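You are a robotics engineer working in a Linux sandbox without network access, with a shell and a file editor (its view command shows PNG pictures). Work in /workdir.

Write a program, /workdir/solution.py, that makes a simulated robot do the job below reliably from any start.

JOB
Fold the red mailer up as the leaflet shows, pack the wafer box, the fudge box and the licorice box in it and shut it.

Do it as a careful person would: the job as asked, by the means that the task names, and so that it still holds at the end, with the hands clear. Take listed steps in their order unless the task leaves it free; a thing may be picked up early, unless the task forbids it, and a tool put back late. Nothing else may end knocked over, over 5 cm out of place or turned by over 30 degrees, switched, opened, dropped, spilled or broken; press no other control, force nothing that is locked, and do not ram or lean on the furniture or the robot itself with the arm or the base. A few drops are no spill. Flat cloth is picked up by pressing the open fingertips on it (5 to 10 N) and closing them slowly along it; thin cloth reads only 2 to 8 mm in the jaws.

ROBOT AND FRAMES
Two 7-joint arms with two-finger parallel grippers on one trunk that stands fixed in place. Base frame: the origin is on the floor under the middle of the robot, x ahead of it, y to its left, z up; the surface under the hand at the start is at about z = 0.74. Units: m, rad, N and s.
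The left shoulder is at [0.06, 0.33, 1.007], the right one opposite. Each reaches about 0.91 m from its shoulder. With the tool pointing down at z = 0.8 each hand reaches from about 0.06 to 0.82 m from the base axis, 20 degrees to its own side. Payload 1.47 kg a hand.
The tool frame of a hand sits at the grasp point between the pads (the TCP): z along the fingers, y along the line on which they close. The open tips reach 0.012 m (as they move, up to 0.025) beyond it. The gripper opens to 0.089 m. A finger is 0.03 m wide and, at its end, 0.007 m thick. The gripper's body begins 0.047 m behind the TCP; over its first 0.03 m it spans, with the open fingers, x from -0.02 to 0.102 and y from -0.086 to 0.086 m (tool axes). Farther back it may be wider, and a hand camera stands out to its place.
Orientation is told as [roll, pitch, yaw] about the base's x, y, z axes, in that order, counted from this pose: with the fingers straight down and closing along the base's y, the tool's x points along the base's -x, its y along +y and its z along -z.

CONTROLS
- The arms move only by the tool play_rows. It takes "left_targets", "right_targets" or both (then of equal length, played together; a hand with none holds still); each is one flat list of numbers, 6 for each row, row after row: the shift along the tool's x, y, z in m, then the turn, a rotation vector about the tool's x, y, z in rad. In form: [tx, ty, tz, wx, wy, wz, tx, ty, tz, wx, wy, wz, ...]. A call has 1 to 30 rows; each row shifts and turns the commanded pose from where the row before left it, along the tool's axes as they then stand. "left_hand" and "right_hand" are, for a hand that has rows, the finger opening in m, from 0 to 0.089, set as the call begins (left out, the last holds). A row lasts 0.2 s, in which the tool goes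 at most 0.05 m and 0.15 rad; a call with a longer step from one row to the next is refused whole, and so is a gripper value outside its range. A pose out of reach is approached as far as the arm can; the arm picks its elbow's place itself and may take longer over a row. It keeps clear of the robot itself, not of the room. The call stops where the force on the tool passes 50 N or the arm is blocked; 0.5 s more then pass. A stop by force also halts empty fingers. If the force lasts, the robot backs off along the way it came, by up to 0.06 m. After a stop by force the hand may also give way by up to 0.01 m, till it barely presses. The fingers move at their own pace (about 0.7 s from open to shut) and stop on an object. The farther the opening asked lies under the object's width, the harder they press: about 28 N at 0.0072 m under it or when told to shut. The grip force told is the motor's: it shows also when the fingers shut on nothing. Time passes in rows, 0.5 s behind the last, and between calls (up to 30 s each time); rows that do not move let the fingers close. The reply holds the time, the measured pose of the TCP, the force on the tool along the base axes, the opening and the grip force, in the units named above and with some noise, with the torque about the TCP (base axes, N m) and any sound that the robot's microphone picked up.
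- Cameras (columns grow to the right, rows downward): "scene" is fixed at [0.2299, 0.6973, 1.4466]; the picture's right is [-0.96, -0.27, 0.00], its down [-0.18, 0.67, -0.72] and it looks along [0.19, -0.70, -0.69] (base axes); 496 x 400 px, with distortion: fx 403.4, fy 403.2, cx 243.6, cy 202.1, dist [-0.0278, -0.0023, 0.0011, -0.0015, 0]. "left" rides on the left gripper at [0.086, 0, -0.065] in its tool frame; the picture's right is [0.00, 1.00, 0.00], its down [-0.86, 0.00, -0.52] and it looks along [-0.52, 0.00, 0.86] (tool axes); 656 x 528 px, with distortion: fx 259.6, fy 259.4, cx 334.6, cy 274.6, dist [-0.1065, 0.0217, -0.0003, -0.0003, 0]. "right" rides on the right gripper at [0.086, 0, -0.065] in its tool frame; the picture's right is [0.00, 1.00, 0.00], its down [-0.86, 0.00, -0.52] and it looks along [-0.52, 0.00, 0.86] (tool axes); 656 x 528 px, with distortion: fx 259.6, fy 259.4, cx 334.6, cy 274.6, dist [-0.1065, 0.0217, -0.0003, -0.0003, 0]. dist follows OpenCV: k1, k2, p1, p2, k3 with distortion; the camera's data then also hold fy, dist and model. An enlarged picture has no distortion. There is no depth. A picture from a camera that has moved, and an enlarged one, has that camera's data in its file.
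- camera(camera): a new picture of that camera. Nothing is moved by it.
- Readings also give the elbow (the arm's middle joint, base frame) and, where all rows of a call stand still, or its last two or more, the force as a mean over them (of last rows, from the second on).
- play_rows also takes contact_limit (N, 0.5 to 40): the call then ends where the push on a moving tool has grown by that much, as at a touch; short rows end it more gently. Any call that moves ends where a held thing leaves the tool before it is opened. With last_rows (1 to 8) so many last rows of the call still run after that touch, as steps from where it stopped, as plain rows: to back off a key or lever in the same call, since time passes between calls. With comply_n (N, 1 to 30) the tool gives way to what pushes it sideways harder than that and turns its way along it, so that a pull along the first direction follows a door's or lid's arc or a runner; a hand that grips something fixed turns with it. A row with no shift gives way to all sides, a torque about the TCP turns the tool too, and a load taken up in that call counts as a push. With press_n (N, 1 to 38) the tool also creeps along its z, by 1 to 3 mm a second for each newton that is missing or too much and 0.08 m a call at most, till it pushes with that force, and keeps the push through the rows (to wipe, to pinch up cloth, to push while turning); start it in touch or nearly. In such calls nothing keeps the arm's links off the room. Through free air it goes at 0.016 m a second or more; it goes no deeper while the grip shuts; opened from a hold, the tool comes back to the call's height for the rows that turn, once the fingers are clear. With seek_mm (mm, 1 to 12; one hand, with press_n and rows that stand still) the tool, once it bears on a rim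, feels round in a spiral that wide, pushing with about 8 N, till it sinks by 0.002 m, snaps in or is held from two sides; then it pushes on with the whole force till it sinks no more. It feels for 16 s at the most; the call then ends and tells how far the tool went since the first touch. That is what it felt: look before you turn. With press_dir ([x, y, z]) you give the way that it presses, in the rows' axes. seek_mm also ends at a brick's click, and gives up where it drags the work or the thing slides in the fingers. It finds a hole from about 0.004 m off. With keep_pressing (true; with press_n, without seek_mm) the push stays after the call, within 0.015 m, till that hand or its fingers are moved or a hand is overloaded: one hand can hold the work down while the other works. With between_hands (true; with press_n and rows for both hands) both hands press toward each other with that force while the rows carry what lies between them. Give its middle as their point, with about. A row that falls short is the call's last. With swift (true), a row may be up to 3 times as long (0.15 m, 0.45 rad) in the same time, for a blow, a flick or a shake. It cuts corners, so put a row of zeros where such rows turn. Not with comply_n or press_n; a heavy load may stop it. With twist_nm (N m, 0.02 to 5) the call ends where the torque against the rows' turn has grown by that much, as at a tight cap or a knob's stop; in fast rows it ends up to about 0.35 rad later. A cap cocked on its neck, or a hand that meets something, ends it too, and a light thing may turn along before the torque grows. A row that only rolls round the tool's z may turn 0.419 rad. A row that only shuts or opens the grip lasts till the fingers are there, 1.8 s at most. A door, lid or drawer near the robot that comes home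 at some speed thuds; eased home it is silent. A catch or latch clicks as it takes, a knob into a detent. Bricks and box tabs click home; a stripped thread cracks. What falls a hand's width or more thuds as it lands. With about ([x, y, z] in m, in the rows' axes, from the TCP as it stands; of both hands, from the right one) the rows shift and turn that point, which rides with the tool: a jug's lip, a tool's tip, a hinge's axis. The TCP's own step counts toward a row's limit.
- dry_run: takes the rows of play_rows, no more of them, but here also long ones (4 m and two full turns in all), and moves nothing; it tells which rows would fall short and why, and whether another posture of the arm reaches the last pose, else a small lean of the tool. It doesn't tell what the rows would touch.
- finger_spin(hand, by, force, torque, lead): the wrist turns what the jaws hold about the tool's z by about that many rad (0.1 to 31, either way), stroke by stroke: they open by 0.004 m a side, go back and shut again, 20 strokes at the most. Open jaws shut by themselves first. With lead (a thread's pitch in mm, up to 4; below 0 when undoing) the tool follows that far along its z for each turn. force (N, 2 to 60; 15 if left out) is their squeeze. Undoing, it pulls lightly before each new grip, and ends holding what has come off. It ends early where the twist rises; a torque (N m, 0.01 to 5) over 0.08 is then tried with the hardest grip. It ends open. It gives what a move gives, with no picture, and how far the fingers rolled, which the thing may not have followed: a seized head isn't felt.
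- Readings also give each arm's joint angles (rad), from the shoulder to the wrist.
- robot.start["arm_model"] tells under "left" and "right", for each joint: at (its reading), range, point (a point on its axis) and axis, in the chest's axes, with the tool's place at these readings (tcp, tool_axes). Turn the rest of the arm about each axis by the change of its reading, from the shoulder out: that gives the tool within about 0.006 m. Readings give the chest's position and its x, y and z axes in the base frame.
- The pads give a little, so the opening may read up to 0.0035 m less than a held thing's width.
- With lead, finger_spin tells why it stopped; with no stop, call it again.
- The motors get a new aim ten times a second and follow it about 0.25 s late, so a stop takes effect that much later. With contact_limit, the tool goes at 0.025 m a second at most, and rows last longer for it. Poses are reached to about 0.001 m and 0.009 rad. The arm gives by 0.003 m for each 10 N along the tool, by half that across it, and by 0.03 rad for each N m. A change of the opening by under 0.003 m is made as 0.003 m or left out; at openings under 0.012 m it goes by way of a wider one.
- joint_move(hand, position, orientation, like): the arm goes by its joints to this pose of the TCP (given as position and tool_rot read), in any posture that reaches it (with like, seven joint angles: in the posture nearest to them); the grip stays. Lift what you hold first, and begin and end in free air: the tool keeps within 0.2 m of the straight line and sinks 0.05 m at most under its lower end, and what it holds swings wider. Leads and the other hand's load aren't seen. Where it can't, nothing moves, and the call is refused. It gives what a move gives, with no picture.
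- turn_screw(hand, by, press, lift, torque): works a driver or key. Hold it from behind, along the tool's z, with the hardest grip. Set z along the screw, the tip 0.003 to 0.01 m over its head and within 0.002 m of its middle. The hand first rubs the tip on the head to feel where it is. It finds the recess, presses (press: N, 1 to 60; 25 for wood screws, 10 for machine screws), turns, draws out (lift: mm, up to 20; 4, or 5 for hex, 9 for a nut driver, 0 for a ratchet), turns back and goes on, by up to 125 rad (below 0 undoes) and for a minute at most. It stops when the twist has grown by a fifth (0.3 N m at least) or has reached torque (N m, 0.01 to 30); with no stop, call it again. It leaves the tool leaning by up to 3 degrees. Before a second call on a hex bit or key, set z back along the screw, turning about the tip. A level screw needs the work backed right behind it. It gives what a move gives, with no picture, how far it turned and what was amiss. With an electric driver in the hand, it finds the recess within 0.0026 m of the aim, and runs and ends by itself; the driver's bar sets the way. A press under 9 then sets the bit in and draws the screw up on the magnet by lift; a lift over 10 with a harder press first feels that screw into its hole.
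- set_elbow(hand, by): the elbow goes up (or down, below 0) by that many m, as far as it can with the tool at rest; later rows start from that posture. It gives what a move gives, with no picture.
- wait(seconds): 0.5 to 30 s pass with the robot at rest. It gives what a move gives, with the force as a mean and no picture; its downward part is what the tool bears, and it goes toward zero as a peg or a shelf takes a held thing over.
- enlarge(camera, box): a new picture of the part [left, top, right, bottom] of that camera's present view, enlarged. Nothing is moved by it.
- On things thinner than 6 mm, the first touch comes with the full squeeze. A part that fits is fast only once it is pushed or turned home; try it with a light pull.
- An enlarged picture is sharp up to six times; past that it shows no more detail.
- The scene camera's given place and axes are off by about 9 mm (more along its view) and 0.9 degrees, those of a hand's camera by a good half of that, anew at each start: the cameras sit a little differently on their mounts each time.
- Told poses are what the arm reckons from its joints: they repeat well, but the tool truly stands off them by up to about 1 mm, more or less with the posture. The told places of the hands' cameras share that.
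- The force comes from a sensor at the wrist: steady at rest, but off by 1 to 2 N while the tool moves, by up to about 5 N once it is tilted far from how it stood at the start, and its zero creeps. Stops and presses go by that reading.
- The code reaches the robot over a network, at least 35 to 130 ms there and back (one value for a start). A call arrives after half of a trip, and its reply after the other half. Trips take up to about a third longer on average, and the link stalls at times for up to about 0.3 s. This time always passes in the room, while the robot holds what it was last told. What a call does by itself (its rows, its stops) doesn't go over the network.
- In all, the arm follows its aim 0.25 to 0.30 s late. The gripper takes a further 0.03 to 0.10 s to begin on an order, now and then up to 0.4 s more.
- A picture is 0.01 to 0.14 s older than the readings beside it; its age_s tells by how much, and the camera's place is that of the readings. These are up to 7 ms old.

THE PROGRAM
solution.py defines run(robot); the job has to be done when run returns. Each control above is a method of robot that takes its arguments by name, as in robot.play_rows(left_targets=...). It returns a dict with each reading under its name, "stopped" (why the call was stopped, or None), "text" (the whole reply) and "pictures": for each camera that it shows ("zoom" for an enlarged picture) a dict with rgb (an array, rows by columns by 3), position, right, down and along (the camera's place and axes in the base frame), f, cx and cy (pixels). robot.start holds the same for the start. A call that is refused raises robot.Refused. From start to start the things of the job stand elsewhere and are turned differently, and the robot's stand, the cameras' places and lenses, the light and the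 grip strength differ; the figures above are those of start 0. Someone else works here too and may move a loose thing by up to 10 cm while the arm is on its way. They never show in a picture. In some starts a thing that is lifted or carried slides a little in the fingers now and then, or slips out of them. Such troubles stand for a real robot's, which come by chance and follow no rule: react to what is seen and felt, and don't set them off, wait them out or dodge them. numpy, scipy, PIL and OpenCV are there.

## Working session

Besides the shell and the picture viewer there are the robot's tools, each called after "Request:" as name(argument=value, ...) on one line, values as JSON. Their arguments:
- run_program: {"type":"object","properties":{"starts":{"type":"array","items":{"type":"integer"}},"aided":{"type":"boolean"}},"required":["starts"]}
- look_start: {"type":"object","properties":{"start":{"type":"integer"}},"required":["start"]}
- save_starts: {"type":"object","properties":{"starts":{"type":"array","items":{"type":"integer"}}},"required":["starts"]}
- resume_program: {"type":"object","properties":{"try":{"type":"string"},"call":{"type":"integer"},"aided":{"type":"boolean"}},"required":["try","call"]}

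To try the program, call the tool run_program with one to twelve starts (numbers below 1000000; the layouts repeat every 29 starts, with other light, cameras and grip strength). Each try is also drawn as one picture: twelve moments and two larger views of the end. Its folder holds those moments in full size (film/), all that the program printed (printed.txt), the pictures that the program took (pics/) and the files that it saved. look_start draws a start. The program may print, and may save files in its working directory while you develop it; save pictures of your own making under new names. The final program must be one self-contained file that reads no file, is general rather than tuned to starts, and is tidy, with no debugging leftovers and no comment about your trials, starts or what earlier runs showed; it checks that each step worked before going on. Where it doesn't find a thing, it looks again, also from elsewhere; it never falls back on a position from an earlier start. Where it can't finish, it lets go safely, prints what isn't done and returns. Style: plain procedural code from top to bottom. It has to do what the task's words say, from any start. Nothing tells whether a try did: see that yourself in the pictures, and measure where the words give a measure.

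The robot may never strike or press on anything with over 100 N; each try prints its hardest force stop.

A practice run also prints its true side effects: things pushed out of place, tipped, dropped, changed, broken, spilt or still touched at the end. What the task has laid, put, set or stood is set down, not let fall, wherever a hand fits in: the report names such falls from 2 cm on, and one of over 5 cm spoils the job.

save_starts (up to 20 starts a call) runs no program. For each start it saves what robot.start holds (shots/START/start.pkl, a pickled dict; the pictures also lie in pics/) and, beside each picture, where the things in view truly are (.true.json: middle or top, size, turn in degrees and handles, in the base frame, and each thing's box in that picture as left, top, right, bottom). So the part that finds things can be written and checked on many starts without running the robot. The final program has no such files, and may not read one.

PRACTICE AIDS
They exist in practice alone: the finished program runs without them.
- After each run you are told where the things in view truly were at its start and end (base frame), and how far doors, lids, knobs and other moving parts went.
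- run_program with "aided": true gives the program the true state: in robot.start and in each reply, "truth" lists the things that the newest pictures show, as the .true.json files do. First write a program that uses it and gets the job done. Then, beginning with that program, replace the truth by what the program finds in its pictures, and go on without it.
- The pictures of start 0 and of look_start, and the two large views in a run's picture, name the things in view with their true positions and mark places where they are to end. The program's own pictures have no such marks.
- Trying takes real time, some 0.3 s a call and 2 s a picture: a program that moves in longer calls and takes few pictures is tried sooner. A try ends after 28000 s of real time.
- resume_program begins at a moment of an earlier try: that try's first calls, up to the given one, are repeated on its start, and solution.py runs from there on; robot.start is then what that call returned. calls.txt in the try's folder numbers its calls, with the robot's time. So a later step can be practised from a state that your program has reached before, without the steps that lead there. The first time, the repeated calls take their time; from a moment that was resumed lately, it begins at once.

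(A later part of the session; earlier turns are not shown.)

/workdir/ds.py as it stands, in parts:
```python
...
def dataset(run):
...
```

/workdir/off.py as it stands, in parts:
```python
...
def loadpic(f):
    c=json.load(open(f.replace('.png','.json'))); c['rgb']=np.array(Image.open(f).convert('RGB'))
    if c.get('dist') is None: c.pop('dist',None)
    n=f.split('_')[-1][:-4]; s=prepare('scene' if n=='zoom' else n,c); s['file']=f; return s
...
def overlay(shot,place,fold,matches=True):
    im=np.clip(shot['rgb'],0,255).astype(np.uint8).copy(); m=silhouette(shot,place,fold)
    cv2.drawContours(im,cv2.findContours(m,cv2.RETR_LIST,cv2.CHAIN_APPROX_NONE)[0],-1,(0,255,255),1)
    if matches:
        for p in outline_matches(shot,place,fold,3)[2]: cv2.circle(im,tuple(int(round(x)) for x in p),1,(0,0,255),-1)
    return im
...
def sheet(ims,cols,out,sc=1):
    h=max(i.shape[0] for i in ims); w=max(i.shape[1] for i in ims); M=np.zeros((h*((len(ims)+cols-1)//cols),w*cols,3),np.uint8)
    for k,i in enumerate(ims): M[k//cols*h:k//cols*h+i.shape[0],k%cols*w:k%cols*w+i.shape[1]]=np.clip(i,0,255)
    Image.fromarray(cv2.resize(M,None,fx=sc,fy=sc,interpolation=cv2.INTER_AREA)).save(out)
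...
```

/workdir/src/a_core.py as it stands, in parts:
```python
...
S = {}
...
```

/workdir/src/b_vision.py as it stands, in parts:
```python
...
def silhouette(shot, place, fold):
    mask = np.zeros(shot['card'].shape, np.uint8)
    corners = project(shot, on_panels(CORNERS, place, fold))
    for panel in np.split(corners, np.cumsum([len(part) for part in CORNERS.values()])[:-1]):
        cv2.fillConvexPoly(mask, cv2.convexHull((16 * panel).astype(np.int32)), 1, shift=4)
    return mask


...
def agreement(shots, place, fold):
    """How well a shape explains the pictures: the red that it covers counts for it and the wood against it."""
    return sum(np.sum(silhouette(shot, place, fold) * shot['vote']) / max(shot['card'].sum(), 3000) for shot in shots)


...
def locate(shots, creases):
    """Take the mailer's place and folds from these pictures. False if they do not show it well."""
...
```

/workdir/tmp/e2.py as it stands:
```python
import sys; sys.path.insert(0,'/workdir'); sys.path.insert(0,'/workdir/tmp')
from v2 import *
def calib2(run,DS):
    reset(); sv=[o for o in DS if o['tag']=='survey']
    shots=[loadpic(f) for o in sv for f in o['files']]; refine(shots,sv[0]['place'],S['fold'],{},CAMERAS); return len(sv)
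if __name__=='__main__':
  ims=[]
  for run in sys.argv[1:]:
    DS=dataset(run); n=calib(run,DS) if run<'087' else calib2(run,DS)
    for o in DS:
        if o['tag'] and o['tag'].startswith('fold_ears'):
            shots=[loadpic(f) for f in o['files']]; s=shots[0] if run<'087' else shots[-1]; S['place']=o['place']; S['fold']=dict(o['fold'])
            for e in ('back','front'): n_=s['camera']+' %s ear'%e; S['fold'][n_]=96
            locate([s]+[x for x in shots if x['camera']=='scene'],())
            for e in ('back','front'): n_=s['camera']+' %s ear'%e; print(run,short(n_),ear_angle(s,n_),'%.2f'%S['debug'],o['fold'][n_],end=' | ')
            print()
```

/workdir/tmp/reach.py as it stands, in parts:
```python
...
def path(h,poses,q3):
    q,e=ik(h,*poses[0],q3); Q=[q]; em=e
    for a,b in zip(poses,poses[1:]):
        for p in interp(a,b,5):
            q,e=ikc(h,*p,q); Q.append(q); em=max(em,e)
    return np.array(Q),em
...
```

Request:
run_program(starts=[31,32,33,38,39,41], aided=true)

```text
start 31: the program ran to its end; ended at 1222 s after 700 calls; force stops 0; side effects: none; picture: runs/090_start31/film.png
truly, at the start (base frame, m): red mailer middle [0.526, 0.063, 0.741], turned -37.0 degrees; wafer box middle [0.576, -0.342, 0.758], turned -172.0 degrees; red mailer inside top [0.528, 0.066, 0.743], turned -37.0 degrees; fudge box middle [0.557, -0.259, 0.759], turned -167.0 degrees; licorice box middle [0.538, -0.176, 0.758], turned -162.0 degrees; treat board middle [0.557, -0.259, 0.744], turned -167.0 degrees; red mailer left front ear middle [0.387, 0.064, 0.741], turned to -0.0 degrees (shut 90.0, open 0.0); red mailer left outer wall middle [0.426, 0.137, 0.741], turned to -0.0 degrees (shut 90.0, open 0.0); red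 mailer left wall top middle [0.398, 0.158, 0.741], turned to -0.0 degrees (shut 90.0, open 0.0); red mailer front wall middle [0.477, -0.004, 0.741], turned to 0.0 degrees (shut 90.0, open 0.0); red mailer left inner wall middle [0.37, 0.178, 0.741], turned to -0.0 degrees (shut 90.0, open 0.0); red mailer left back ear middle [0.484, 0.195, 0.741], turned to 0.0 degrees (shut 90.0, open 0.0); red mailer back wall middle [0.576, 0.13, 0.741], turned to -0.0 degrees (shut 90.0, open 0.0); red mailer right front ear middle [0.568, -0.07, 0.741], turned to -0.0 degrees (shut 90.0, open 0.0); red mailer left lid wing middle [0.54, 0.257, 0.741], turned to 0.0 degrees (shut 90.0, open 0.0); red mailer right outer wall middle [0.626, -0.012, 0.741], turned to -0.0 degrees (shut 90.0, open 0.0)
truly, at the end (base frame, m): red mailer left wall top middle [0.513, 0.275, 0.805], turned to 90.4 degrees (shut 90.0, open 0.0); red mailer left outer wall middle [0.513, 0.279, 0.773], turned to 89.6 degrees (shut 90.0, open 0.0); red mailer left lid wing middle [0.515, 0.265, 0.779], turned to 95.6 degrees (shut 90.0, open 0.0); red mailer left inner wall middle [0.513, 0.272, 0.774], turned to 88.9 degrees (shut 90.0, open 0.0); treat board middle [0.557, -0.259, 0.744], turned -167.0 degrees; red mailer right wall top middle [0.522, 0.095, 0.805], turned to 88.4 degrees (shut 90.0, open 0.0); red mailer lid middle [0.518, 0.185, 0.802], turned to 91.4 degrees (shut 90.0, open 0.0); red mailer right outer wall middle [0.523, 0.092, 0.773], turned to 89.6 degrees (shut 90.0, open 0.0); red mailer right inner wall middle [0.522, 0.099, 0.774], turned to 90.9 degrees (shut 90.0, open 0.0); red mailer front wall middle [0.466, 0.183, 0.773], turned to 89.3 degrees (shut 90.0, open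 0.0); red mailer tuck flap middle [0.469, 0.183, 0.772], turned to 88.2 degrees (shut 90.0, open 0.0); red mailer back wall middle [0.569, 0.188, 0.773], turned to 91.1 degrees (shut 90.0, open 0.0)
truly, parts that move: red mailer left front ear turns from 90 (shut) to 0 (open) degrees: -0 at the start, -28.7 to 166.7 on the way, 89.4 at the end; red mailer left outer wall turns from 90 (shut) to 0 (open) degrees: -0 at the start, -0 to 91.6 on the way, 89.6 at the end; red mailer left wall top turns from 90 (shut) to 0 (open) degrees: -0 at the start, -0.1 to 91.8 on the way, 90.4 at the end; red mailer front wall turns from 90 (shut) to 0 (open) degrees: 0 at the start, 0 to 147.2 on the way, 89.3 at the end; red mailer left inner wall turns from 90 (shut) to 0 (open) degrees: -0 at the start, -0 to 134.8 on the way, 88.9 at the end; red mailer left back ear turns from 90 (shut) to 0 (open) degrees: 0 at the start, -7 to 172 on the way, 89.4 at the end; red mailer back wall turns from 90 (shut) to 0 (open) degrees: -0 at the start, -0 to 144.4 on the way, 91.1 at the end; red mailer right front ear turns from 90 (shut) to 0 (open) degrees: -0 at the start, -28.7 to 165.8 on the way, 89.4 at the end
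layout 2 err [ 0.2 -1.1 -0.1] table [348, 879] boxes [1, 1, 10]
  103 front=8/8  121 front=91/88  144 back=0/1  153 back=0/-0  162 back=4/4  178 back=36/35  206 back=35/35  234 back=87/85  351 li=6/5  369 lo=49/49  392 ri=7/4  410 ro=47/90  [437] heard: click
441 rolled z6 4: F [-6. -5. 26.] w10 lfe=96 lo=49 lt=7 front=88 li=28 lbe=100 back=88 rfe=90 ro=90 rt=90 rbe=90 ri=91 
  450 ro=90/90  [475] heard: click
479 rolled z10 4: F [-4.  4. 28.] w10 lfe=90 lo=90 lt=92 li=89 lbe=90 
  490 lo=89/90  [499] refused it found no way there; nothing moved
  603 rw=96/94  632 tuck=50/51  663 lw=102/96679 onflap 18: F [-1.  1.  6.] w49 lw=96 lid=13 tuck=109 rw=94 
  699 lid=90/91 tuck=89/88699 end: back=91 lid=91 tuck=88

start 32: the program ran to its end; ended at 406 s after 270 calls; force stops 0; side effects: none; picture: runs/090_start32/film.png
truly, at the start (base frame, m): red mailer middle [0.413, 0.024, 0.741], turned -124.0 degrees; wafer box middle [0.488, -0.306, 0.758], turned -65.0 degrees; red mailer inside top [0.417, 0.021, 0.743], turned -124.0 degrees; fudge box middle [0.414, -0.349, 0.759], turned -60.0 degrees; licorice box middle [0.341, -0.391, 0.758], turned -55.0 degrees; treat board middle [0.414, -0.349, 0.744], turned -60.0 degrees; red mailer back wall middle [0.482, -0.023, 0.741], turned to -0.0 degrees (shut 90.0, open 0.0); red mailer left back ear middle [0.544, 0.071, 0.741], turned to 0.0 degrees (shut 90.0, open 0.0); red mailer lid middle [0.549, -0.069, 0.741], turned to -0.0 degrees (shut 90.0, open 0.0); red mailer left outer wall middle [0.484, 0.127, 0.741], turned to -0.0 degrees (shut 90.0, open 0.0); red mailer right back ear middle [0.418, -0.115, 0.741], turned to 0.0 degrees (shut 90.0, open 0.0); red mailer front wall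 middle [0.345, 0.07, 0.741], turned to 0.0 degrees (shut 90.0, open 0.0); red mailer left lid wing middle [0.608, 0.018, 0.741], turned to 0.0 degrees (shut 90.0, open 0.0); red mailer right outer wall middle [0.343, -0.08, 0.741], turned to -0.0 degrees (shut 90.0, open 0.0); red mailer left wall top middle [0.503, 0.156, 0.741], turned to -0.0 degrees (shut 90.0, open 0.0); red mailer left front ear middle [0.409, 0.163, 0.741], turned to -0.0 degrees (shut 90.0, open 0.0)
truly, at the end (base frame, m): red mailer middle [0.516, 0.173, 0.742], turned -94.0 degrees; wafer box middle [0.488, -0.306, 0.758], turned -65.0 degrees; red mailer inside top [0.52, 0.173, 0.743], turned -94.0 degrees; fudge box middle [0.414, -0.349, 0.759], turned -60.0 degrees; licorice box middle [0.341, -0.391, 0.758], turned -55.0 degrees; red mailer left front ear middle [0.466, 0.289, 0.771], turned to -14.6 degrees (shut 90.0, open 0.0); red mailer left inner wall middle [0.53, 0.366, 0.742], turned to 0.0 degrees (shut 90.0, open 0.0); red mailer right inner wall middle [0.501, -0.02, 0.742], turned to 0.1 degrees (shut 90.0, open 0.0); red mailer left wall top middle [0.528, 0.332, 0.742], turned to -0.0 degrees (shut 90.0, open 0.0); red mailer right front ear middle [0.449, 0.066, 0.771], turned to -14.6 degrees (shut 90.0, open 0.0); red mailer left outer wall middle [0.525, 0.298, 0.742], turned to 0.0 degrees (shut 90.0, open 0.0); red mailer right wall top middle [0.504, 0.014, 0.742], turned to -0.1 degrees (shut 90.0, open 0.0); red mailer right outer wall middle [0.506, 0.048, 0.742], turned to 0.0 degrees (shut 90.0, open 0.0); red mailer left back ear middle [0.6, 0.279, 0.758], turned to 0.0 degrees (shut 90.0, open 0.0); treat board middle [0.414, -0.349, 0.744], turned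 -60.0 degrees; red mailer right back ear middle [0.584, 0.055, 0.758], turned to 0.0 degrees (shut 90.0, open 0.0)
truly, parts that move: red mailer back wall turns from 90 (shut) to 0 (open) degrees: -0 at the start, -0 to 78.5 on the way, 33.6 at the end; red mailer left back ear turns from 90 (shut) to 0 (open) degrees: 0 at the start, 0 to 0 on the way, 0 at the end; red mailer lid turns from 90 (shut) to 0 (open) degrees: -0 at the start, -0.7 to 12.4 on the way, -0.2 at the end; red mailer left outer wall turns from 90 (shut) to 0 (open) degrees: -0 at the start, -0 to -0 on the way, 0 at the end; red mailer right back ear turns from 90 (shut) to 0 (open) degrees: 0 at the start, 0 to 0 on the way, 0 at the end; red mailer front wall turns from 90 (shut) to 0 (open) degrees: 0 at the start, 0 to 147.5 on the way, 87.6 at the end; red mailer left lid wing turns from 90 (shut) to 0 (open) degrees: 0 at the start, -0.5 to 12.4 on the way, 0.1 at the end; red mailer right outer wall turns from 90 (shut) to 0 (open) degrees: -0 at the start, -0 to -0 on the way, 0 at the end
layout 3 err [-0.  -1.1  0. ] table [246, 792] boxes [4, 31, 1]
  93 front=9/9  111 front=91/88  134 back=-0/0  143 back=4/4  159 back=36/35Trying again: the mailer had moved.
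  180 back=34/34  [190] refused it found no way there; nothing moved
Trying again: the left arm found no way to its next place.
  203 back=34/34Trying again: the left arm found no way to its next place.
  226 back=33/34Trying again: the left arm found no way to its next place.
  249 back=33/34FAILED RuntimeError('four tries were not enough') ['j:1235', 'job:1231', 'carry_out:1114']

start 33: the program ran to its end; ended at 906 s after 531 calls; force stops 0; side effects: none; picture: runs/090_start33/film.png
truly, at the start (base frame, m): red mailer middle [0.41, 0.077, 0.741], turned -91.0 degrees; wafer box middle [0.384, -0.244, 0.758], turned 83.0 degrees; red mailer inside top [0.414, 0.077, 0.743], turned -91.0 degrees; fudge box middle [0.469, -0.247, 0.759], turned 88.0 degrees; licorice box middle [0.554, -0.25, 0.758], turned 93.0 degrees; red mailer back wall middle [0.493, 0.075, 0.741], turned to -0.0 degrees (shut 90.0, open 0.0); red mailer left back ear middle [0.495, 0.187, 0.741], turned to 0.0 degrees (shut 90.0, open 0.0); red mailer left outer wall middle [0.413, 0.202, 0.741], turned to -0.0 degrees (shut 90.0, open 0.0); red mailer front wall middle [0.328, 0.079, 0.741], turned to 0.0 degrees (shut 90.0, open 0.0); red mailer lid middle [0.575, 0.073, 0.741], turned to -0.0 degrees (shut 90.0, open 0.0); red mailer left wall top middle [0.414, 0.237, 0.741], turned to -0.0 degrees (shut 90.0, open 0.0); red mailer left lid wing middle [0.577, 0.178, 0.741], turned to 0.0 degrees (shut 90.0, open 0.0); red mailer left front ear middle [0.332, 0.191, 0.741], turned to -0.0 degrees (shut 90.0, open 0.0); red mailer right back ear middle [0.489, -0.038, 0.741], turned to 0.0 degrees (shut 90.0, open 0.0); red mailer right outer wall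 middle [0.407, -0.048, 0.741], turned to -0.0 degrees (shut 90.0, open 0.0); red mailer left inner wall middle [0.415, 0.27, 0.741], turned to -0.0 degrees (shut 90.0, open 0.0)
truly, at the end (base frame, m): red mailer middle [0.481, 0.155, 0.741], turned -103.0 degrees; wafer box middle [0.384, -0.244, 0.758], turned 83.0 degrees; red mailer inside top [0.485, 0.154, 0.743], turned -103.0 degrees; fudge box middle [0.469, -0.247, 0.759], turned 88.0 degrees; licorice box middle [0.554, -0.25, 0.758], turned 93.0 degrees; red mailer right lid wing middle [0.524, 0.038, 0.853], turned to -1.2 degrees (shut 90.0, open 0.0); red mailer left inner wall middle [0.515, 0.307, 0.814], turned to 37.1 degrees (shut 90.0, open 0.0); red mailer right inner wall middle [0.456, 0.044, 0.818], turned to 72.1 degrees (shut 90.0, open 0.0); red mailer right wall top middle [0.452, 0.024, 0.794], turned to 12.5 degrees (shut 90.0, open 0.0); red mailer left lid wing middle [0.57, 0.243, 0.853], turned to -1.1 degrees (shut 90.0, open 0.0); red mailer left wall top middle [0.513, 0.298, 0.782], turned to 1.2 degrees (shut 90.0, open 0.0); treat board middle [0.469, -0.247, 0.744], turned 88.0 degrees; red mailer tuck flap middle [0.556, 0.138, 0.93], turned to 1.1 degrees (shut 90.0, open 0.0); red mailer left front ear middle [0.472, 0.251, 0.772], turned to 84.2 degrees (shut 90.0, open 0.0); red mailer right outer wall middle [0.457, 0.045, 0.766], turned to 51.5 degrees (shut 90.0, open 0.0); red mailer left outer wall middle [0.507, 0.271, 0.761], turned to 37.4 degrees (shut 90.0, open 0.0)
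truly, parts that move: red mailer back wall turns from 90 (shut) to 0 (open) degrees: -0 at the start, -0 to 145.7 on the way, 82.2 at the end; red mailer left back ear turns from 90 (shut) to 0 (open) degrees: 0 at the start, -21.9 to 172 on the way, 96.1 at the end; red mailer left outer wall turns from 90 (shut) to 0 (open) degrees: -0 at the start, -0 to 90.5 on the way, 37.4 at the end; red mailer front wall turns from 90 (shut) to 0 (open) degrees: 0 at the start, 0 to 147.7 on the way, 88.4 at the end; red mailer lid turns from 90 (shut) to 0 (open) degrees: -0 at the start, -1.7 to 12 on the way, 0 at the end; red mailer left wall top turns from 90 (shut) to 0 (open) degrees: -0 at the start, -0.2 to 13.4 on the way, 1.2 at the end; red mailer left lid wing turns from 90 (shut) to 0 (open) degrees: 0 at the start, -3.4 to 12.5 on the way, -1.1 at the end; red mailer left front ear turns from 90 (shut) to 0 (open) degrees: -0 at the start, -30.8 to 169.6 on the way, 84.2 at the end
layout 4 err [ 0.3 -0.5 -0.1] table [204, 738] boxes [1, 1, 1]
  73 front=9/9  91 front=91/88  114 back=2/2  134 back=34/34  162 back=88/86  293 li=4/5  311 lo=48/48  334 ri=4/4  352 ro=46/48382 rolled z14 0: F [-2. -2. 14.] w10 back=86 lbe=99 lo=48 front=89 lfe=96 rbe=90 ro=90 li=38 ri=112 rt=68 rfe=90 
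Trying again: the right tab did not click home.
  395 ro=53/52426 rolled z6 0: F [-9.  1. 31.] w64 back=89 rbe=105 ro=77 ri=116 rt=35 
439 rolled z2 0: F [-11.  -4.  39.] w64 ri=121 [ 1.6 -3.  -0. ]
452 rolled z2 0: F [-13.  -5.  40.] w64 rbe=89 [ 1.6 -5.  -0.2]
467 rolled z-2 0: F [-13.  -4.  42.] w64 ri=124 [ 1.6 -5.  -0.2]
Trying again: the right tab did not click home.
  477 ro=58/51Trying again: the right hand did not get where it was sent (fell short).
  504 ro=57/51Trying again: the right hand did not get where it was sent (fell short).
  531 ro=57/52FAILED RuntimeError('four tries were not enough') ['j:1235', 'job:1231', 'carry_out:1114']

start 38: the program ran to its end; ended at 1157 s after 683 calls; force stops 0; side effects: none; picture: runs/090_start38/film.png
truly, at the start (base frame, m): red mailer middle [0.354, 0.171, 0.741], turned -61.0 degrees; wafer box middle [0.315, -0.156, 0.758], turned 70.0 degrees; red mailer inside top [0.357, 0.173, 0.743], turned -61.0 degrees; fudge box middle [0.397, -0.177, 0.759], turned 75.0 degrees; licorice box middle [0.479, -0.199, 0.758], turned 80.0 degrees; red mailer lid middle [0.497, 0.252, 0.741], turned to -0.0 degrees (shut 90.0, open 0.0); red mailer back wall middle [0.426, 0.212, 0.741], turned to -0.0 degrees (shut 90.0, open 0.0); red mailer right lid wing middle [0.549, 0.16, 0.741], turned to 0.0 degrees (shut 90.0, open 0.0); red mailer tuck flap middle [0.565, 0.29, 0.741], turned to -0.0 degrees (shut 90.0, open 0.0); red mailer right back ear middle [0.48, 0.113, 0.741], turned to 0.0 degrees (shut 90.0, open 0.0); red mailer left lid wing middle [0.445, 0.344, 0.741], turned to 0.0 degrees (shut 90.0, open 0.0); red mailer left back ear middle [0.37, 0.309, 0.741], turned to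 0.0 degrees (shut 90.0, open 0.0); red mailer right outer wall middle [0.415, 0.062, 0.741], turned to -0.0 degrees (shut 90.0, open 0.0); red mailer left outer wall middle [0.292, 0.28, 0.741], turned to -0.0 degrees (shut 90.0, open 0.0); red mailer right wall top middle [0.432, 0.032, 0.741], turned to -0.0 degrees (shut 90.0, open 0.0); treat board middle [0.397, -0.177, 0.744], turned 75.0 degrees
truly, at the end (base frame, m): treat board middle [0.397, -0.177, 0.744], turned 75.0 degrees; red mailer left wall top middle [0.505, 0.262, 0.804], turned to 91.4 degrees (shut 90.0, open 0.0); red mailer left outer wall middle [0.505, 0.265, 0.773], turned to 89.6 degrees (shut 90.0, open 0.0); red mailer left lid wing middle [0.506, 0.251, 0.779], turned to 95.7 degrees (shut 90.0, open 0.0); red mailer left inner wall middle [0.505, 0.258, 0.774], turned to 88.0 degrees (shut 90.0, open 0.0); red mailer right wall top middle [0.499, 0.082, 0.805], turned to 87.9 degrees (shut 90.0, open 0.0); red mailer right outer wall middle [0.499, 0.078, 0.773], turned to 89.6 degrees (shut 90.0, open 0.0); red mailer right lid wing middle [0.501, 0.091, 0.779], turned to 92.8 degrees (shut 90.0, open 0.0); red mailer right inner wall middle [0.499, 0.085, 0.774], turned to 91.5 degrees (shut 90.0, open 0.0); red mailer lid middle [0.502, 0.172, 0.802], turned to 91.4 degrees (shut 90.0, open 0.0); red mailer front wall middle [0.45, 0.173, 0.773], turned to 89.2 degrees (shut 90.0, open 0.0); red mailer back wall middle [0.553, 0.17, 0.773], turned to 91.1 degrees (shut 90.0, open 0.0)
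truly, parts that move: red mailer lid turns from 90 (shut) to 0 (open) degrees: -0 at the start, -1.9 to 91.5 on the way, 91.4 at the end; red mailer back wall turns from 90 (shut) to 0 (open) degrees: -0 at the start, -0 to 145.5 on the way, 91.1 at the end; red mailer right lid wing turns from 90 (shut) to 0 (open) degrees: 0 at the start, -1.1 to 163.1 on the way, 92.8 at the end; red mailer tuck flap turns from 90 (shut) to 0 (open) degrees: -0 at the start, -0 to 111.9 on the way, 88.2 at the end; red mailer right back ear turns from 90 (shut) to 0 (open) degrees: 0 at the start, -21.5 to 172 on the way, 89.4 at the end; red mailer left lid wing turns from 90 (shut) to 0 (open) degrees: 0 at the start, -2.5 to 168.6 on the way, 95.7 at the end; red mailer left back ear turns from 90 (shut) to 0 (open) degrees: 0 at the start, -9.1 to 172 on the way, 89.6 at the end; red mailer right outer wall turns from 90 (shut) to 0 (open) degrees: -0 at the start, -0 to 90.6 on the way, 89.6 at the end
layout 9 err [-0.8  0.5  0.2] table [201, 765] boxes [2, 1, 1]
  70 front=9/9  88 front=90/88  111 back=1/1  120 back=4/4  140 back=34/34  168 back=88/86  299 li=5/5  317 lo=48/48  340 ri=4/4  349 ri=7/6  367 ro=48/48397 rolled z14 0: F [-6. -3. 13.] w9 back=86 rbe=90 lbe=98 ro=90 lo=48 rt=66 ri=114 front=87 lfe=97 rfe=90 li=36 
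  [409] heard: click
412 rolled z-2 4: F [-6. -4. 31.] w10 back=88 rt=88 ri=92 
  425 ro=92/90449 rolled z18 0: F [-3. -1. 14.] w9 lbe=90 lo=90 lfe=90 lt=60 li=120 
  [458] heard: click
461 rolled z4 4: F [-8.  5. 40.] w10 lt=92 li=88 
  472 lo=89/90  [481] refused it found no way there; nothing moved
  [528] look carry_out:job err [ 0.3 -0.8  0.5] (2, [1.36, 1.36], 501, 0.21)
  585 rw=99/93  614 tuck=48/52  [646] look carry_out:job err [-0.4 -0.4  0. ] (1, [1.29], 469, 0.22)
  646 lw=101/97662 onflap 15: F [-0.  1.  6.] w48 lid=12 rw=93 tuck=112 lw=97 
  682 lid=90/91 tuck=86/88682 end: lid=91 back=91 tuck=88

start 39: the program ran to its end; ended at 1181 s after 681 calls; force stops 0; side effects: none; picture: runs/090_start39/film.png
truly, at the start (base frame, m): red mailer middle [0.554, 0.108, 0.741], turned -127.0 degrees; wafer box middle [0.63, -0.309, 0.758], turned -138.0 degrees; red mailer inside top [0.557, 0.106, 0.743], turned -127.0 degrees; fudge box middle [0.568, -0.252, 0.759], turned -133.0 degrees; licorice box middle [0.505, -0.194, 0.758], turned -128.0 degrees; treat board middle [0.568, -0.252, 0.744], turned -133.0 degrees; red mailer right front ear middle [0.421, 0.066, 0.741], turned to -0.0 degrees (shut 90.0, open 0.0); red mailer front wall middle [0.487, 0.158, 0.741], turned to 0.0 degrees (shut 90.0, open 0.0); red mailer right outer wall middle [0.479, 0.008, 0.741], turned to -0.0 degrees (shut 90.0, open 0.0); red mailer right inner wall middle [0.438, -0.047, 0.741], turned to -0.0 degrees (shut 90.0, open 0.0); red mailer right wall top middle [0.458, -0.02, 0.741], turned to -0.0 degrees (shut 90.0, open 0.0); red mailer right back ear middle [0.552, -0.031, 0.741], turned to 0.0 degrees (shut 90.0, open 0.0);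 red mailer left front ear middle [0.555, 0.247, 0.741], turned to -0.0 degrees (shut 90.0, open 0.0); red mailer back wall middle [0.62, 0.059, 0.741], turned to -0.0 degrees (shut 90.0, open 0.0); red mailer right lid wing middle [0.623, -0.074, 0.741], turned to 0.0 degrees (shut 90.0, open 0.0); red mailer left outer wall middle [0.628, 0.209, 0.741], turned to -0.0 degrees (shut 90.0, open 0.0)
truly, at the end (base frame, m): red mailer left wall top middle [0.489, 0.264, 0.805], turned to 89.1 degrees (shut 90.0, open 0.0); red mailer left outer wall middle [0.489, 0.267, 0.773], turned to 89.6 degrees (shut 90.0, open 0.0); red mailer left inner wall middle [0.489, 0.26, 0.774], turned to 90.3 degrees (shut 90.0, open 0.0); red mailer right wall top middle [0.494, 0.083, 0.805], turned to 89.0 degrees (shut 90.0, open 0.0); treat board middle [0.568, -0.252, 0.744], turned -133.0 degrees; red mailer right outer wall middle [0.495, 0.08, 0.773], turned to 89.6 degrees (shut 90.0, open 0.0); red mailer right inner wall middle [0.494, 0.087, 0.774], turned to 90.4 degrees (shut 90.0, open 0.0); red mailer right lid wing middle [0.496, 0.094, 0.779], turned to 95.2 degrees (shut 90.0, open 0.0); red mailer lid middle [0.492, 0.173, 0.802], turned to 91.4 degrees (shut 90.0, open 0.0); red mailer front wall middle [0.44, 0.172, 0.773], turned to 89.3 degrees (shut 90.0, open 0.0); red mailer back wall middle [0.543, 0.175, 0.773], turned to 91.1 degrees (shut 90.0, open 0.0)
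truly, parts that move: red mailer right front ear turns from 90 (shut) to 0 (open) degrees: -0 at the start, -30.2 to 168 on the way, 90.1 at the end; red mailer front wall turns from 90 (shut) to 0 (open) degrees: 0 at the start, 0 to 147.5 on the way, 89.3 at the end; red mailer right outer wall turns from 90 (shut) to 0 (open) degrees: -0 at the start, -0 to 91.3 on the way, 89.6 at the end; red mailer right inner wall turns from 90 (shut) to 0 (open) degrees: -0 at the start, -0 to 131.9 on the way, 90.4 at the end; red mailer right wall top turns from 90 (shut) to 0 (open) degrees: -0 at the start, -0.2 to 90.3 on the way, 89 at the end; red mailer right back ear turns from 90 (shut) to 0 (open) degrees: 0 at the start, -20.7 to 172 on the way, 89.4 at the end; red mailer left front ear turns from 90 (shut) to 0 (open) degrees: -0 at the start, -30.2 to 169.5 on the way, 89.4 at the end; red mailer back wall turns from 90 (shut) to 0 (open) degrees: -0 at the start, -0 to 145.2 on the way, 91.1 at the end
layout 10 err [0.  0.6 0.1] table [348, 852] boxes [1, 2, 3]
  84 front=8/8  102 front=92/88  125 back=-0/0  134 back=4/4  150 back=34/34  178 back=87/86  291 li=4/4  300 li=10/9  318 lo=49/49  341 ri=3/4  350 ri=11/10  368 ro=49/49  [399] heard: click
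403 rolled z6 4: F [-5. -3. 25.] w10 rfe=90 front=88 ro=90 ri=90 rt=90 rbe=90 lfe=97 back=88 lo=49 lbe=99 lt=8 li=28 
  416 ro=90/90  [445] heard: click
448 rolled z2 4: F [-6.  3. 42.] w10 lfe=90 lo=90 lbe=90 lt=92 li=89 
  459 lo=90/90  [468] refused it found no way there; nothing moved
  584 rw=98/95  613 tuck=49/52  644 lw=101/95660 onflap 16: F [-1. -1.  5.] w48 rw=95 lid=12 lw=95 tuck=111 
  680 lid=90/91 tuck=89/88680 end: back=91 lid=91 tuck=88

start 41: the program ran to its end; ended at 1266 s after 744 calls; force stops 0; side effects: none; picture: runs/090_start41/film.png
truly, at the start (base frame, m): red mailer middle [0.51, 0.027, 0.741], turned -26.0 degrees; wafer box middle [0.567, -0.412, 0.758], turned 166.0 degrees; red mailer inside top [0.511, 0.031, 0.743], turned -26.0 degrees; fudge box middle [0.58, -0.328, 0.759], turned 171.0 degrees; licorice box middle [0.593, -0.244, 0.758], turned 176.0 degrees; treat board middle [0.58, -0.328, 0.744], turned 171.0 degrees; red mailer left wall top middle [0.366, 0.098, 0.741], turned to 0.0 degrees (shut 90.0, open 0.0); red mailer left outer wall middle [0.398, 0.083, 0.741], turned to -0.0 degrees (shut 90.0, open 0.0); red mailer left inner wall middle [0.336, 0.113, 0.741], turned to 0.0 degrees (shut 90.0, open 0.0); red mailer left front ear middle [0.373, 0.004, 0.741], turned to -0.0 degrees (shut 90.0, open 0.0); red mailer left back ear middle [0.445, 0.15, 0.741], turned to 0.0 degrees (shut 90.0, open 0.0); red mailer front wall middle [0.473, -0.047, 0.741], turned to 0.0 degrees (shut 90.0, open 0.0); red mailer back wall middle [0.546, 0.102, 0.741], turned to -0.0 degrees (shut 90.0, open 0.0); red mailer left lid wing middle [0.488, 0.221, 0.741], turned to 0.0 degrees (shut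 90.0, open 0.0); red mailer lid middle [0.583, 0.175, 0.741], turned to -0.0 degrees (shut 90.0, open 0.0); red mailer right front ear middle [0.574, -0.096, 0.741], turned to -0.0 degrees (shut 90.0, open 0.0)
truly, at the end (base frame, m): red mailer middle [0.51, 0.185, 0.741], turned -87.0 degrees; wafer box middle [0.512, 0.185, 0.772], turned -87.0 degrees; red mailer inside top [0.514, 0.185, 0.743], turned -87.0 degrees; fudge box middle [0.518, 0.213, 0.753], turned 3.0 degrees; licorice box middle [0.518, 0.153, 0.752], turned 3.0 degrees; red mailer left lid wing middle [0.535, 0.264, 0.854], turned to 100.8 degrees (shut 90.0, open 0.0); red mailer left wall top middle [0.506, 0.275, 0.804], turned to 92.7 degrees (shut 90.0, open 0.0); red mailer tuck flap middle [0.54, 0.186, 0.922], turned to 49.8 degrees (shut 90.0, open 0.0); red mailer left outer wall middle [0.506, 0.278, 0.773], turned to 89.6 degrees (shut 90.0, open 0.0); red mailer left inner wall middle [0.506, 0.271, 0.774], turned to 86.6 degrees (shut 90.0, open 0.0); red mailer right lid wing middle [0.542, 0.107, 0.854], turned to 96.3 degrees (shut 90.0, open 0.0); red mailer lid middle [0.561, 0.187, 0.854], turned to -0.8 degrees (shut 90.0, open 0.0); red mailer right wall top middle [0.514, 0.095, 0.805], turned to 86.0 degrees (shut 90.0, open 0.0); red mailer right front ear middle [0.485, 0.094, 0.772], turned to 90.0 degrees (shut 90.0, open 0.0); red mailer right outer wall middle [0.514, 0.091, 0.773], turned to 89.6 degrees (shut 90.0, open 0.0); red mailer right inner wall middle [0.514, 0.099, 0.774], turned to 93.3 degrees (shut 90.0, open 0.0)
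truly, parts that move: red mailer left wall top turns from 90 (shut) to 0 (open) degrees: 0 at the start, -0.1 to 94.3 on the way, 92.7 at the end; red mailer left outer wall turns from 90 (shut) to 0 (open) degrees: -0 at the start, -0 to 90.5 on the way, 89.6 at the end; red mailer left inner wall turns from 90 (shut) to 0 (open) degrees: 0 at the start, 0 to 140 on the way, 86.6 at the end; red mailer left front ear turns from 90 (shut) to 0 (open) degrees: -0 at the start, -31.5 to 164.7 on the way, 89.4 at the end; red mailer left back ear turns from 90 (shut) to 0 (open) degrees: 0 at the start, -21.3 to 172 on the way, 89.4 at the end; red mailer front wall turns from 90 (shut) to 0 (open) degrees: 0 at the start, 0 to 147.8 on the way, 89.5 at the end; red mailer back wall turns from 90 (shut) to 0 (open) degrees: -0 at the start, -0 to 145.4 on the way, 90.4 at the end; red mailer left lid wing turns from 90 (shut) to 0 (open) degrees: 0 at the start, -2.6 to 169.9 on the way, 100.8 at the end
layout 12 err [-0.6  0.9 -0.1] table [297, 834] boxes [1, 29, 6]
  100 front=7/8  118 front=91/88  141 back=-0/0  150 back=3/4  170 back=36/35  198 back=87/86  315 li=2/4  324 li=9/10  342 lo=48/48  365 ri=3/4  374 ri=7/8  392 ro=47/48  [418] heard: click
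421 rolled z8 4: F [-3. -4. 22.] w10 lo=48 li=33 lfe=94 lbe=99 front=88 back=88 rfe=89 ro=90 rbe=89 rt=87 ri=93 
  434 ro=89/90  [460] heard: click
464 rolled z8 4: F [-9.  3. 31.] w10 lt=94 lo=90 li=86 lfe=90 lbe=90 
  475 lo=91/90  591 rw=98/96  620 tuck=48/50  651 lw=63/98  682 lw=56/100  713 lw=64/101  744 lw=67/101FAILED RuntimeError('four tries were not enough') ['j:1235', 'job:1231', 'carry_out:1114']
```

```bash
cd /workdir; python3 tmp/lg.py 090:32 158 200 q | grep -v camer | cut -c1-190; echo; python3 tmp/lg.py 090:31 178 200 | grep -v camer | cut -c1-160
```

```text
160 play_ r n1  tip[ -51.4 -308.   277. ] F[ 0.  0. -0.] w0 q[-0.7, -0.44, 0.87, 2.11, 0.61, 1.34, 1.54]  
161 joint r n0  tip[  -9.4 -195.3  181. ] F[-0. -0.  0.] w0 q[1.37, 0.18, -0.85, 1.98, 0.35, 0.97, 1.95]  
165 play_ r n6  tip[ -13.2 -195.7   54.1] F[-0. -0.  0.] w50 q[1.23, 0.42, -0.68, 2.08, 0.63, 0.73, 1.73]  
166 play_ r n2  tip[ -18.1 -196.1   15.3] F[-5.  1. 13.] w54 q[1.21, 0.51, -0.63, 2.09, 0.74, 0.64, 1.64] M[514. 174.  -3.] back=33 
167 play_ r n6 c4 tip[ -19.  -196.2   17.3] F[-6. -2. 12.] w51 q[1.21, 0.5, -0.64, 2.1, 0.74, 0.62, 1.65] M[516.  174.   -3.3] rt=-2 
168 play_ r n8 p26 tip[ -17.1 -197.     5.4] F[-7.  1. 24.] w58 q[1.21, 0.52, -0.61, 2.12, 0.78, 0.57, 1.61]  
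169 play_ l n1  tip[-91.8 253.1 276.5] F[-0.  0.  0.] w0 q[-0.45, -0.2, 0.02, 2.04, 0.25, 1.42, 1.09]  
170 joint l n0  tip[239.2 -39.4 195.9] F[-0.  0.  0.] w0 q[0.16, 0.87, 0.33, 0.86, -0.32, 1.28, -2.74]  
173 play_ l n1  tip[239.2 -39.  195.9] F[-0.  0.  0.] w0 q[0.16, 0.86, 0.33, 0.86, -0.32, 1.28, -2.74]  
174 joint l n0  tip[-94.6 252.9 277. ] F[-0.  0.  0.] w0 q[-0.42, -0.2, -0.01, 2.05, 0.24, 1.41, 1.09]  
175 play_ r n4  tip[ -18.3 -197.4   -8.4] F[ 2.  4. 10.] w81 q[1.16, 0.55, -0.57, 2.1, 0.81, 0.6, 1.58]  
176 play_ r n6  tip[ -19.7 -199.5  148.2] F[ 0. -0. -0.] w78 q[1.32, 0.21, -0.79, 2.04, 0.38, 0.89, 1.92] M[515.  172.   -4.1]  
177 joint r n0  tip[ -53.1 -310.1  276.2] F[-0. -0. -0.] w78 q[-0.72, -0.44, 0.88, 2.11, 0.62, 1.34, 1.54]  
181 play_ r n1  tip[ -53.  -310.3  276.4] F[-0. -0. -0.] w78 q[-0.72, -0.44, 0.87, 2.11, 0.62, 1.34, 1.54]  
182 joint r n0  tip[  -0.8 -195.6  188.7] F[0. 0. 0.] w78 q[1.08, 0.18, -0.56, 1.92, 0.28, 0.99, 2.03]  
186 play_ r n6  tip[  -0.9 -194.7   54.2] F[-0.  0.  0.] w50 q[1.0, 0.4, -0.45, 2.05, 0.5, 0.68, 1.85]  
187 play_ r n2  tip[  -1.  -194.8   10.8] F[-0. -0.  0.] w50 q[0.96, 0.49, -0.39, 2.06, 0.58, 0.6, 1.78]  
188 play_ r n6 c4 tip[  -0.5 -194.9    3.8] F[-0. -0.  1.] w50 q[0.95, 0.51, -0.38, 2.05, 0.6, 0.58, 1.77] rt=-0 
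189 play_ r n8 p26 tip[   0.5 -194.7    2.9] F[-5. -3. 28.] w52 q[0.94, 0.51, -0.38, 2.05, 0.61, 0.58, 1.75]  
190 play_ l n1  tip[-94.2 254.3 276.7] F[-0.  0.  0.] w0 q[-0.42, -0.2, -0.01, 2.05, 0.24, 1.41, 1.09]  
191 joint l n0  tip[  5.  243.4 289.9] F[-1.  0.  0.] w0 q[-0.31, 0.06, 0.04, 1.72, 0.18, 1.42, 0.3]  
192 joint l n0  tip[101.  204.  286.2] F[-0.  0. -0.] w0 q[-0.13, 0.33, 0.01, 1.39, 0.12, 1.42, -0.5]  
193 joint l n0  tip[182.1 138.5 265.1] F[-0.  0. -0.] w0 q[0.01, 0.6, 0.02, 1.05, 0.06, 1.44, -1.3]  
194 joint l n0  tip[238.4  52.1 231.4] F[0. 0. 0.] w0 q[0.16, 0.87, 0.04, 0.7, -0.02, 1.45, -2.09]  
195 play_ l n1  tip[237.8  52.2 231.9] F[-0. -0.  0.] w0 q[0.16, 0.87, 0.04, 0.71, -0.02, 1.45, -2.09]  
196 joint l n0  tip[-93.6 254.7 277.1] F[-0.  0.  0.] w0 q[-0.41, -0.21, -0.01, 2.05, 0.24, 1.41, 1.1]  
197 play_ r n4  tip[   0.3 -194.    -2.8] F[-2.  1. 16.] w69 q[0.93, 0.52, -0.36, 2.05, 0.62, 0.56, 1.74]  
198 play_ r n7  tip[  -3.2 -197.8   49. ] F[0. 0. 0.] w65 q[0.99, 0.4, -0.44, 2.07, 0.5, 0.66, 1.84]  
199 play_ r n6  tip[   0.5 -194.2  188.6] F[ 0. -0.  0.] w65 q[1.03, 0.17, -0.5, 1.93, 0.28, 0.96, 2.03]  
200 joint r n0  tip[ -51.9 -311.4  276.3] F[ 0. -0.  0.] w65 q[-0.71, -0.44, 0.88, 2.11, 0.61, 1.34, 1.54]  

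179 play_ r n1  tip[ -92.8 -303.3  276.6] F[-0. -0. -0.] w0  
180 joint r n0  tip[  -9.  -195.   179.7] F[-0. -0.  0.] w0  
184 play_ r n6  tip[ -15.7 -195.2   54.1] F[-0. -0.  0.] w50 M[501.  178.    7.1]  
185 play_ r n2  tip[ -16.9 -195.3   17.4] F[-4. -0. 11.] w54 M[510.  181.    5.2] rt=-2 
186 play_ r n6 c4 tip[ -18.6 -197.5   14.5] F[-0.  1. -0.] w60  
187 play_ r n8 p26 tip[ -14.8 -196.9    7.8] F[-7. -1. 25.] w59 M[513.  183.    3.8]  
188 play_ l n1  tip[-56.7 254.7 277.1] F[ 0. -0.  0.] w0  
189 joint l n0  tip[240.  -40.1 197.2] F[ 0.  0. -0.] w0  
192 play_ l n5  tip[259.2 -46.6  82.4] F[-0. -0. -0.] w0  
193 play_ l n30  tip[  2.1 -44.8 188.9] F[ 0. -0.  0.] w0  
194 play_ l n10  tip[-74.5 -44.8 138.8] F[ 0. -0. -0.] w0  
195 play_ l n17  tip[  0.7 -44.   36.1] F[-0. -0. -0.] w0  
196 wait  
197 play_ l n12  tip[-63.6 -44.5 222. ] F[ 0. -0. -0.] w0  
198 play_ l n2  tip[-63.6 -44.3 275. ] F[-0. -0. -0.] w0  
199 joint l n0  tip[-55.9 255.7 276.3] F[-0. -0. -0.] w0  
200 play_ r n4  tip[ -16.4 -197.1  -10.3] F[-0.  4. 12.] w84 M[511.  182.    3.4] rt=-0 
```

```bash
cd /workdir && python3 tmp/lg.py 090:33 380 418 | grep -v camer | cut -c1-160
```

```text
380 play_ r n1  tip[ 16.5 -90.   23.6] F[-3. -2.  9.] w10 M[496.  168.   -3.7] back=86 lbe=99 lo=48 front=89 lfe=96 rbe=90 ro=90 li=38 ri=119 rt=60 rfe=90 
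381 play_ r n1  tip[ 16.8 -89.9  23.4] F[-3. -3. 12.] w9  
382 play_ r n1  tip[ 16.8 -90.3  22.9] F[-2. -2. 14.] w10 ri=112 rt=68 
383 play_ r n4  tip[ 16.7 -90.6  23.6] F[0. 0. 3.] w24 rt=59 
384 play_ r n3  tip[-24.1 -89.   83.2] F[0. 1. 0.] w24 ro=54 ri=78 rt=36 
385 play_ r n7  tip[-24.7 -89.1 290.9] F[0. 0. 0.] w24  
386 joint r n0  tip[ 123.2 -115.8  422.8] F[0. 0. 0.] w24  
387 joint r n0  tip[ 160.1 -151.2  547.2] F[0. 1. 0.] w24  
388 joint r n0  tip[ 122.1 -193.   555.4] F[0. 1. 0.] w24  
389 joint r n0  tip[  63.9 -244.3  429.3] F[0. 1. 1.] w24  
390 joint r n0  tip[ -35.2 -305.   276.1] F[ 0.  0. -0.] w24  
391 play_ l n10  tip[ -3.   49.  274.5] F[-0.  0.  1.] w0 ri=75 
392 joint l n0  tip[-73.5 261.6 276.8] F[-1.  0.  1.] w0 ro=52 
396 play_ l n1  tip[-73.7 261.3 286.1] F[-0. -0.  0.] w0  
397 joint l n0  tip[  0.1  48.5 286.3] F[0. 0. 1.] w0  
401 play_ l n9  tip[-1.3 48.3 54. ] F[-0.  0.  0.] w0  
402 play_ l n2  tip[-0.9 48.2 10.4] F[0. 0. 0.] w0  
403 play_ l n6 c4 tip[-1.2 48.3  4.7] F[0. 0. 2.] w0  
404 play_ l n8 p26 tip[-1.1 48.2  3.7] F[-5.  5. 27.] w0  
405 play_ r n1  tip[ -35.6 -305.3  287. ] F[0. 1. 0.] w24  
406 joint r n0  tip[  13.3 -101.4  291.7] F[-0.  0.  1.] w24  
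409 play_ r n7  tip[  13.  -102.6  131.2] F[0. 1. 0.] w89  
410 play_ r n11  tip[  18.  -103.5   36.7] F[-0.  0.  0.] w89  
411 play_ r n3  tip[ 11.2 -87.6  45.7] F[ 0. -0.  0.] w70 ro=64 
412 play_ r n3  tip[ 11.3 -78.1  49.9] F[ 3. -1. -0.] w65 ro=76 ri=92 
413 play_ r n2  tip[ 10.8 -72.3  50.4] F[-6. -3. 14.] w65 ro=82 
414 play_ r n2  tip[ 11.1 -79.   38.7] F[-8. -3.  9.] w65 ro=76 ri=99 
415 play_ r n2  tip[ 11.  -85.6  36.6] F[-8. -3. 10.] w65 ro=69 
416 play_ r n4  tip[ 10.1 -87.1  36.1] F[-8. -2. 10.] w65 rbe=87 
417 play_ r n1  tip[ 10.1 -86.2  35.6] F[-10.  -4.  18.] w65 rbe=90 
418 play_ r n1  tip[ 10.2 -85.2  35.1] F[-9. -2. 19.] w64 ri=101 
```

```bash
cd /workdir && cat > tmp/w1.py <<'E'
import sys; sys.path.insert(0,'/workdir'); sys.path.insert(0,'/workdir/tmp')
from e2 import *
run=sys.argv[1]; call=int(sys.argv[2]); DS=dataset(run); calib2(run,DS)
o=min(DS,key=lambda o:abs(o['call']-call)); shots=[loadpic(f) for f in o['files']]; S['place']=o['place']; S['fold']=dict(o['fold'])
name=sys.argv[3]
print(o['call'],o['tag'],{a:[round(float(agreement([s],o['place'],dict(o['fold'],**{name:a}))),3) for s in shots] for a in (0,40,60,80,100)})
locate(shots,[name]); print(S['fold'][name],S['debug'])
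def crop(s):
    im=overlay(s,S['place'],S['fold'],False); ys,xs=np.nonzero(silhouette(s,S['place'],S['fold'])); c=(int(xs.mean()),int(ys.mean()))
    v=np.where(s['vote'][...,None]>0,[255,0,0],np.where(s['vote'][...,None]<0,[0,160,0],[0,0,0])).astype(np.uint8)
    return [cv2.resize(cv2.getRectSubPix(i,(200,200),c),None,fx=2,fy=2) for i in (im,v)]
C=[crop(s) for s in shots]; sheet([c[0] for c in C]+[c[1] for c in C],len(C),'/workdir/tmp/o.png',0.8)
E
python3 tmp/w1.py 090_start41 650 'left wing'
```

```text
649 carry_out:job {0: [0.641, 0.368, 0.393], 40: [0.641, 0.488, 0.377], 60: [0.641, 0.489, 0.38], 80: [0.641, 0.489, 0.37], 100: [0.641, 0.489, 0.371]}
70.42787452487411 (1, [1.7], 538, 0.11)
```

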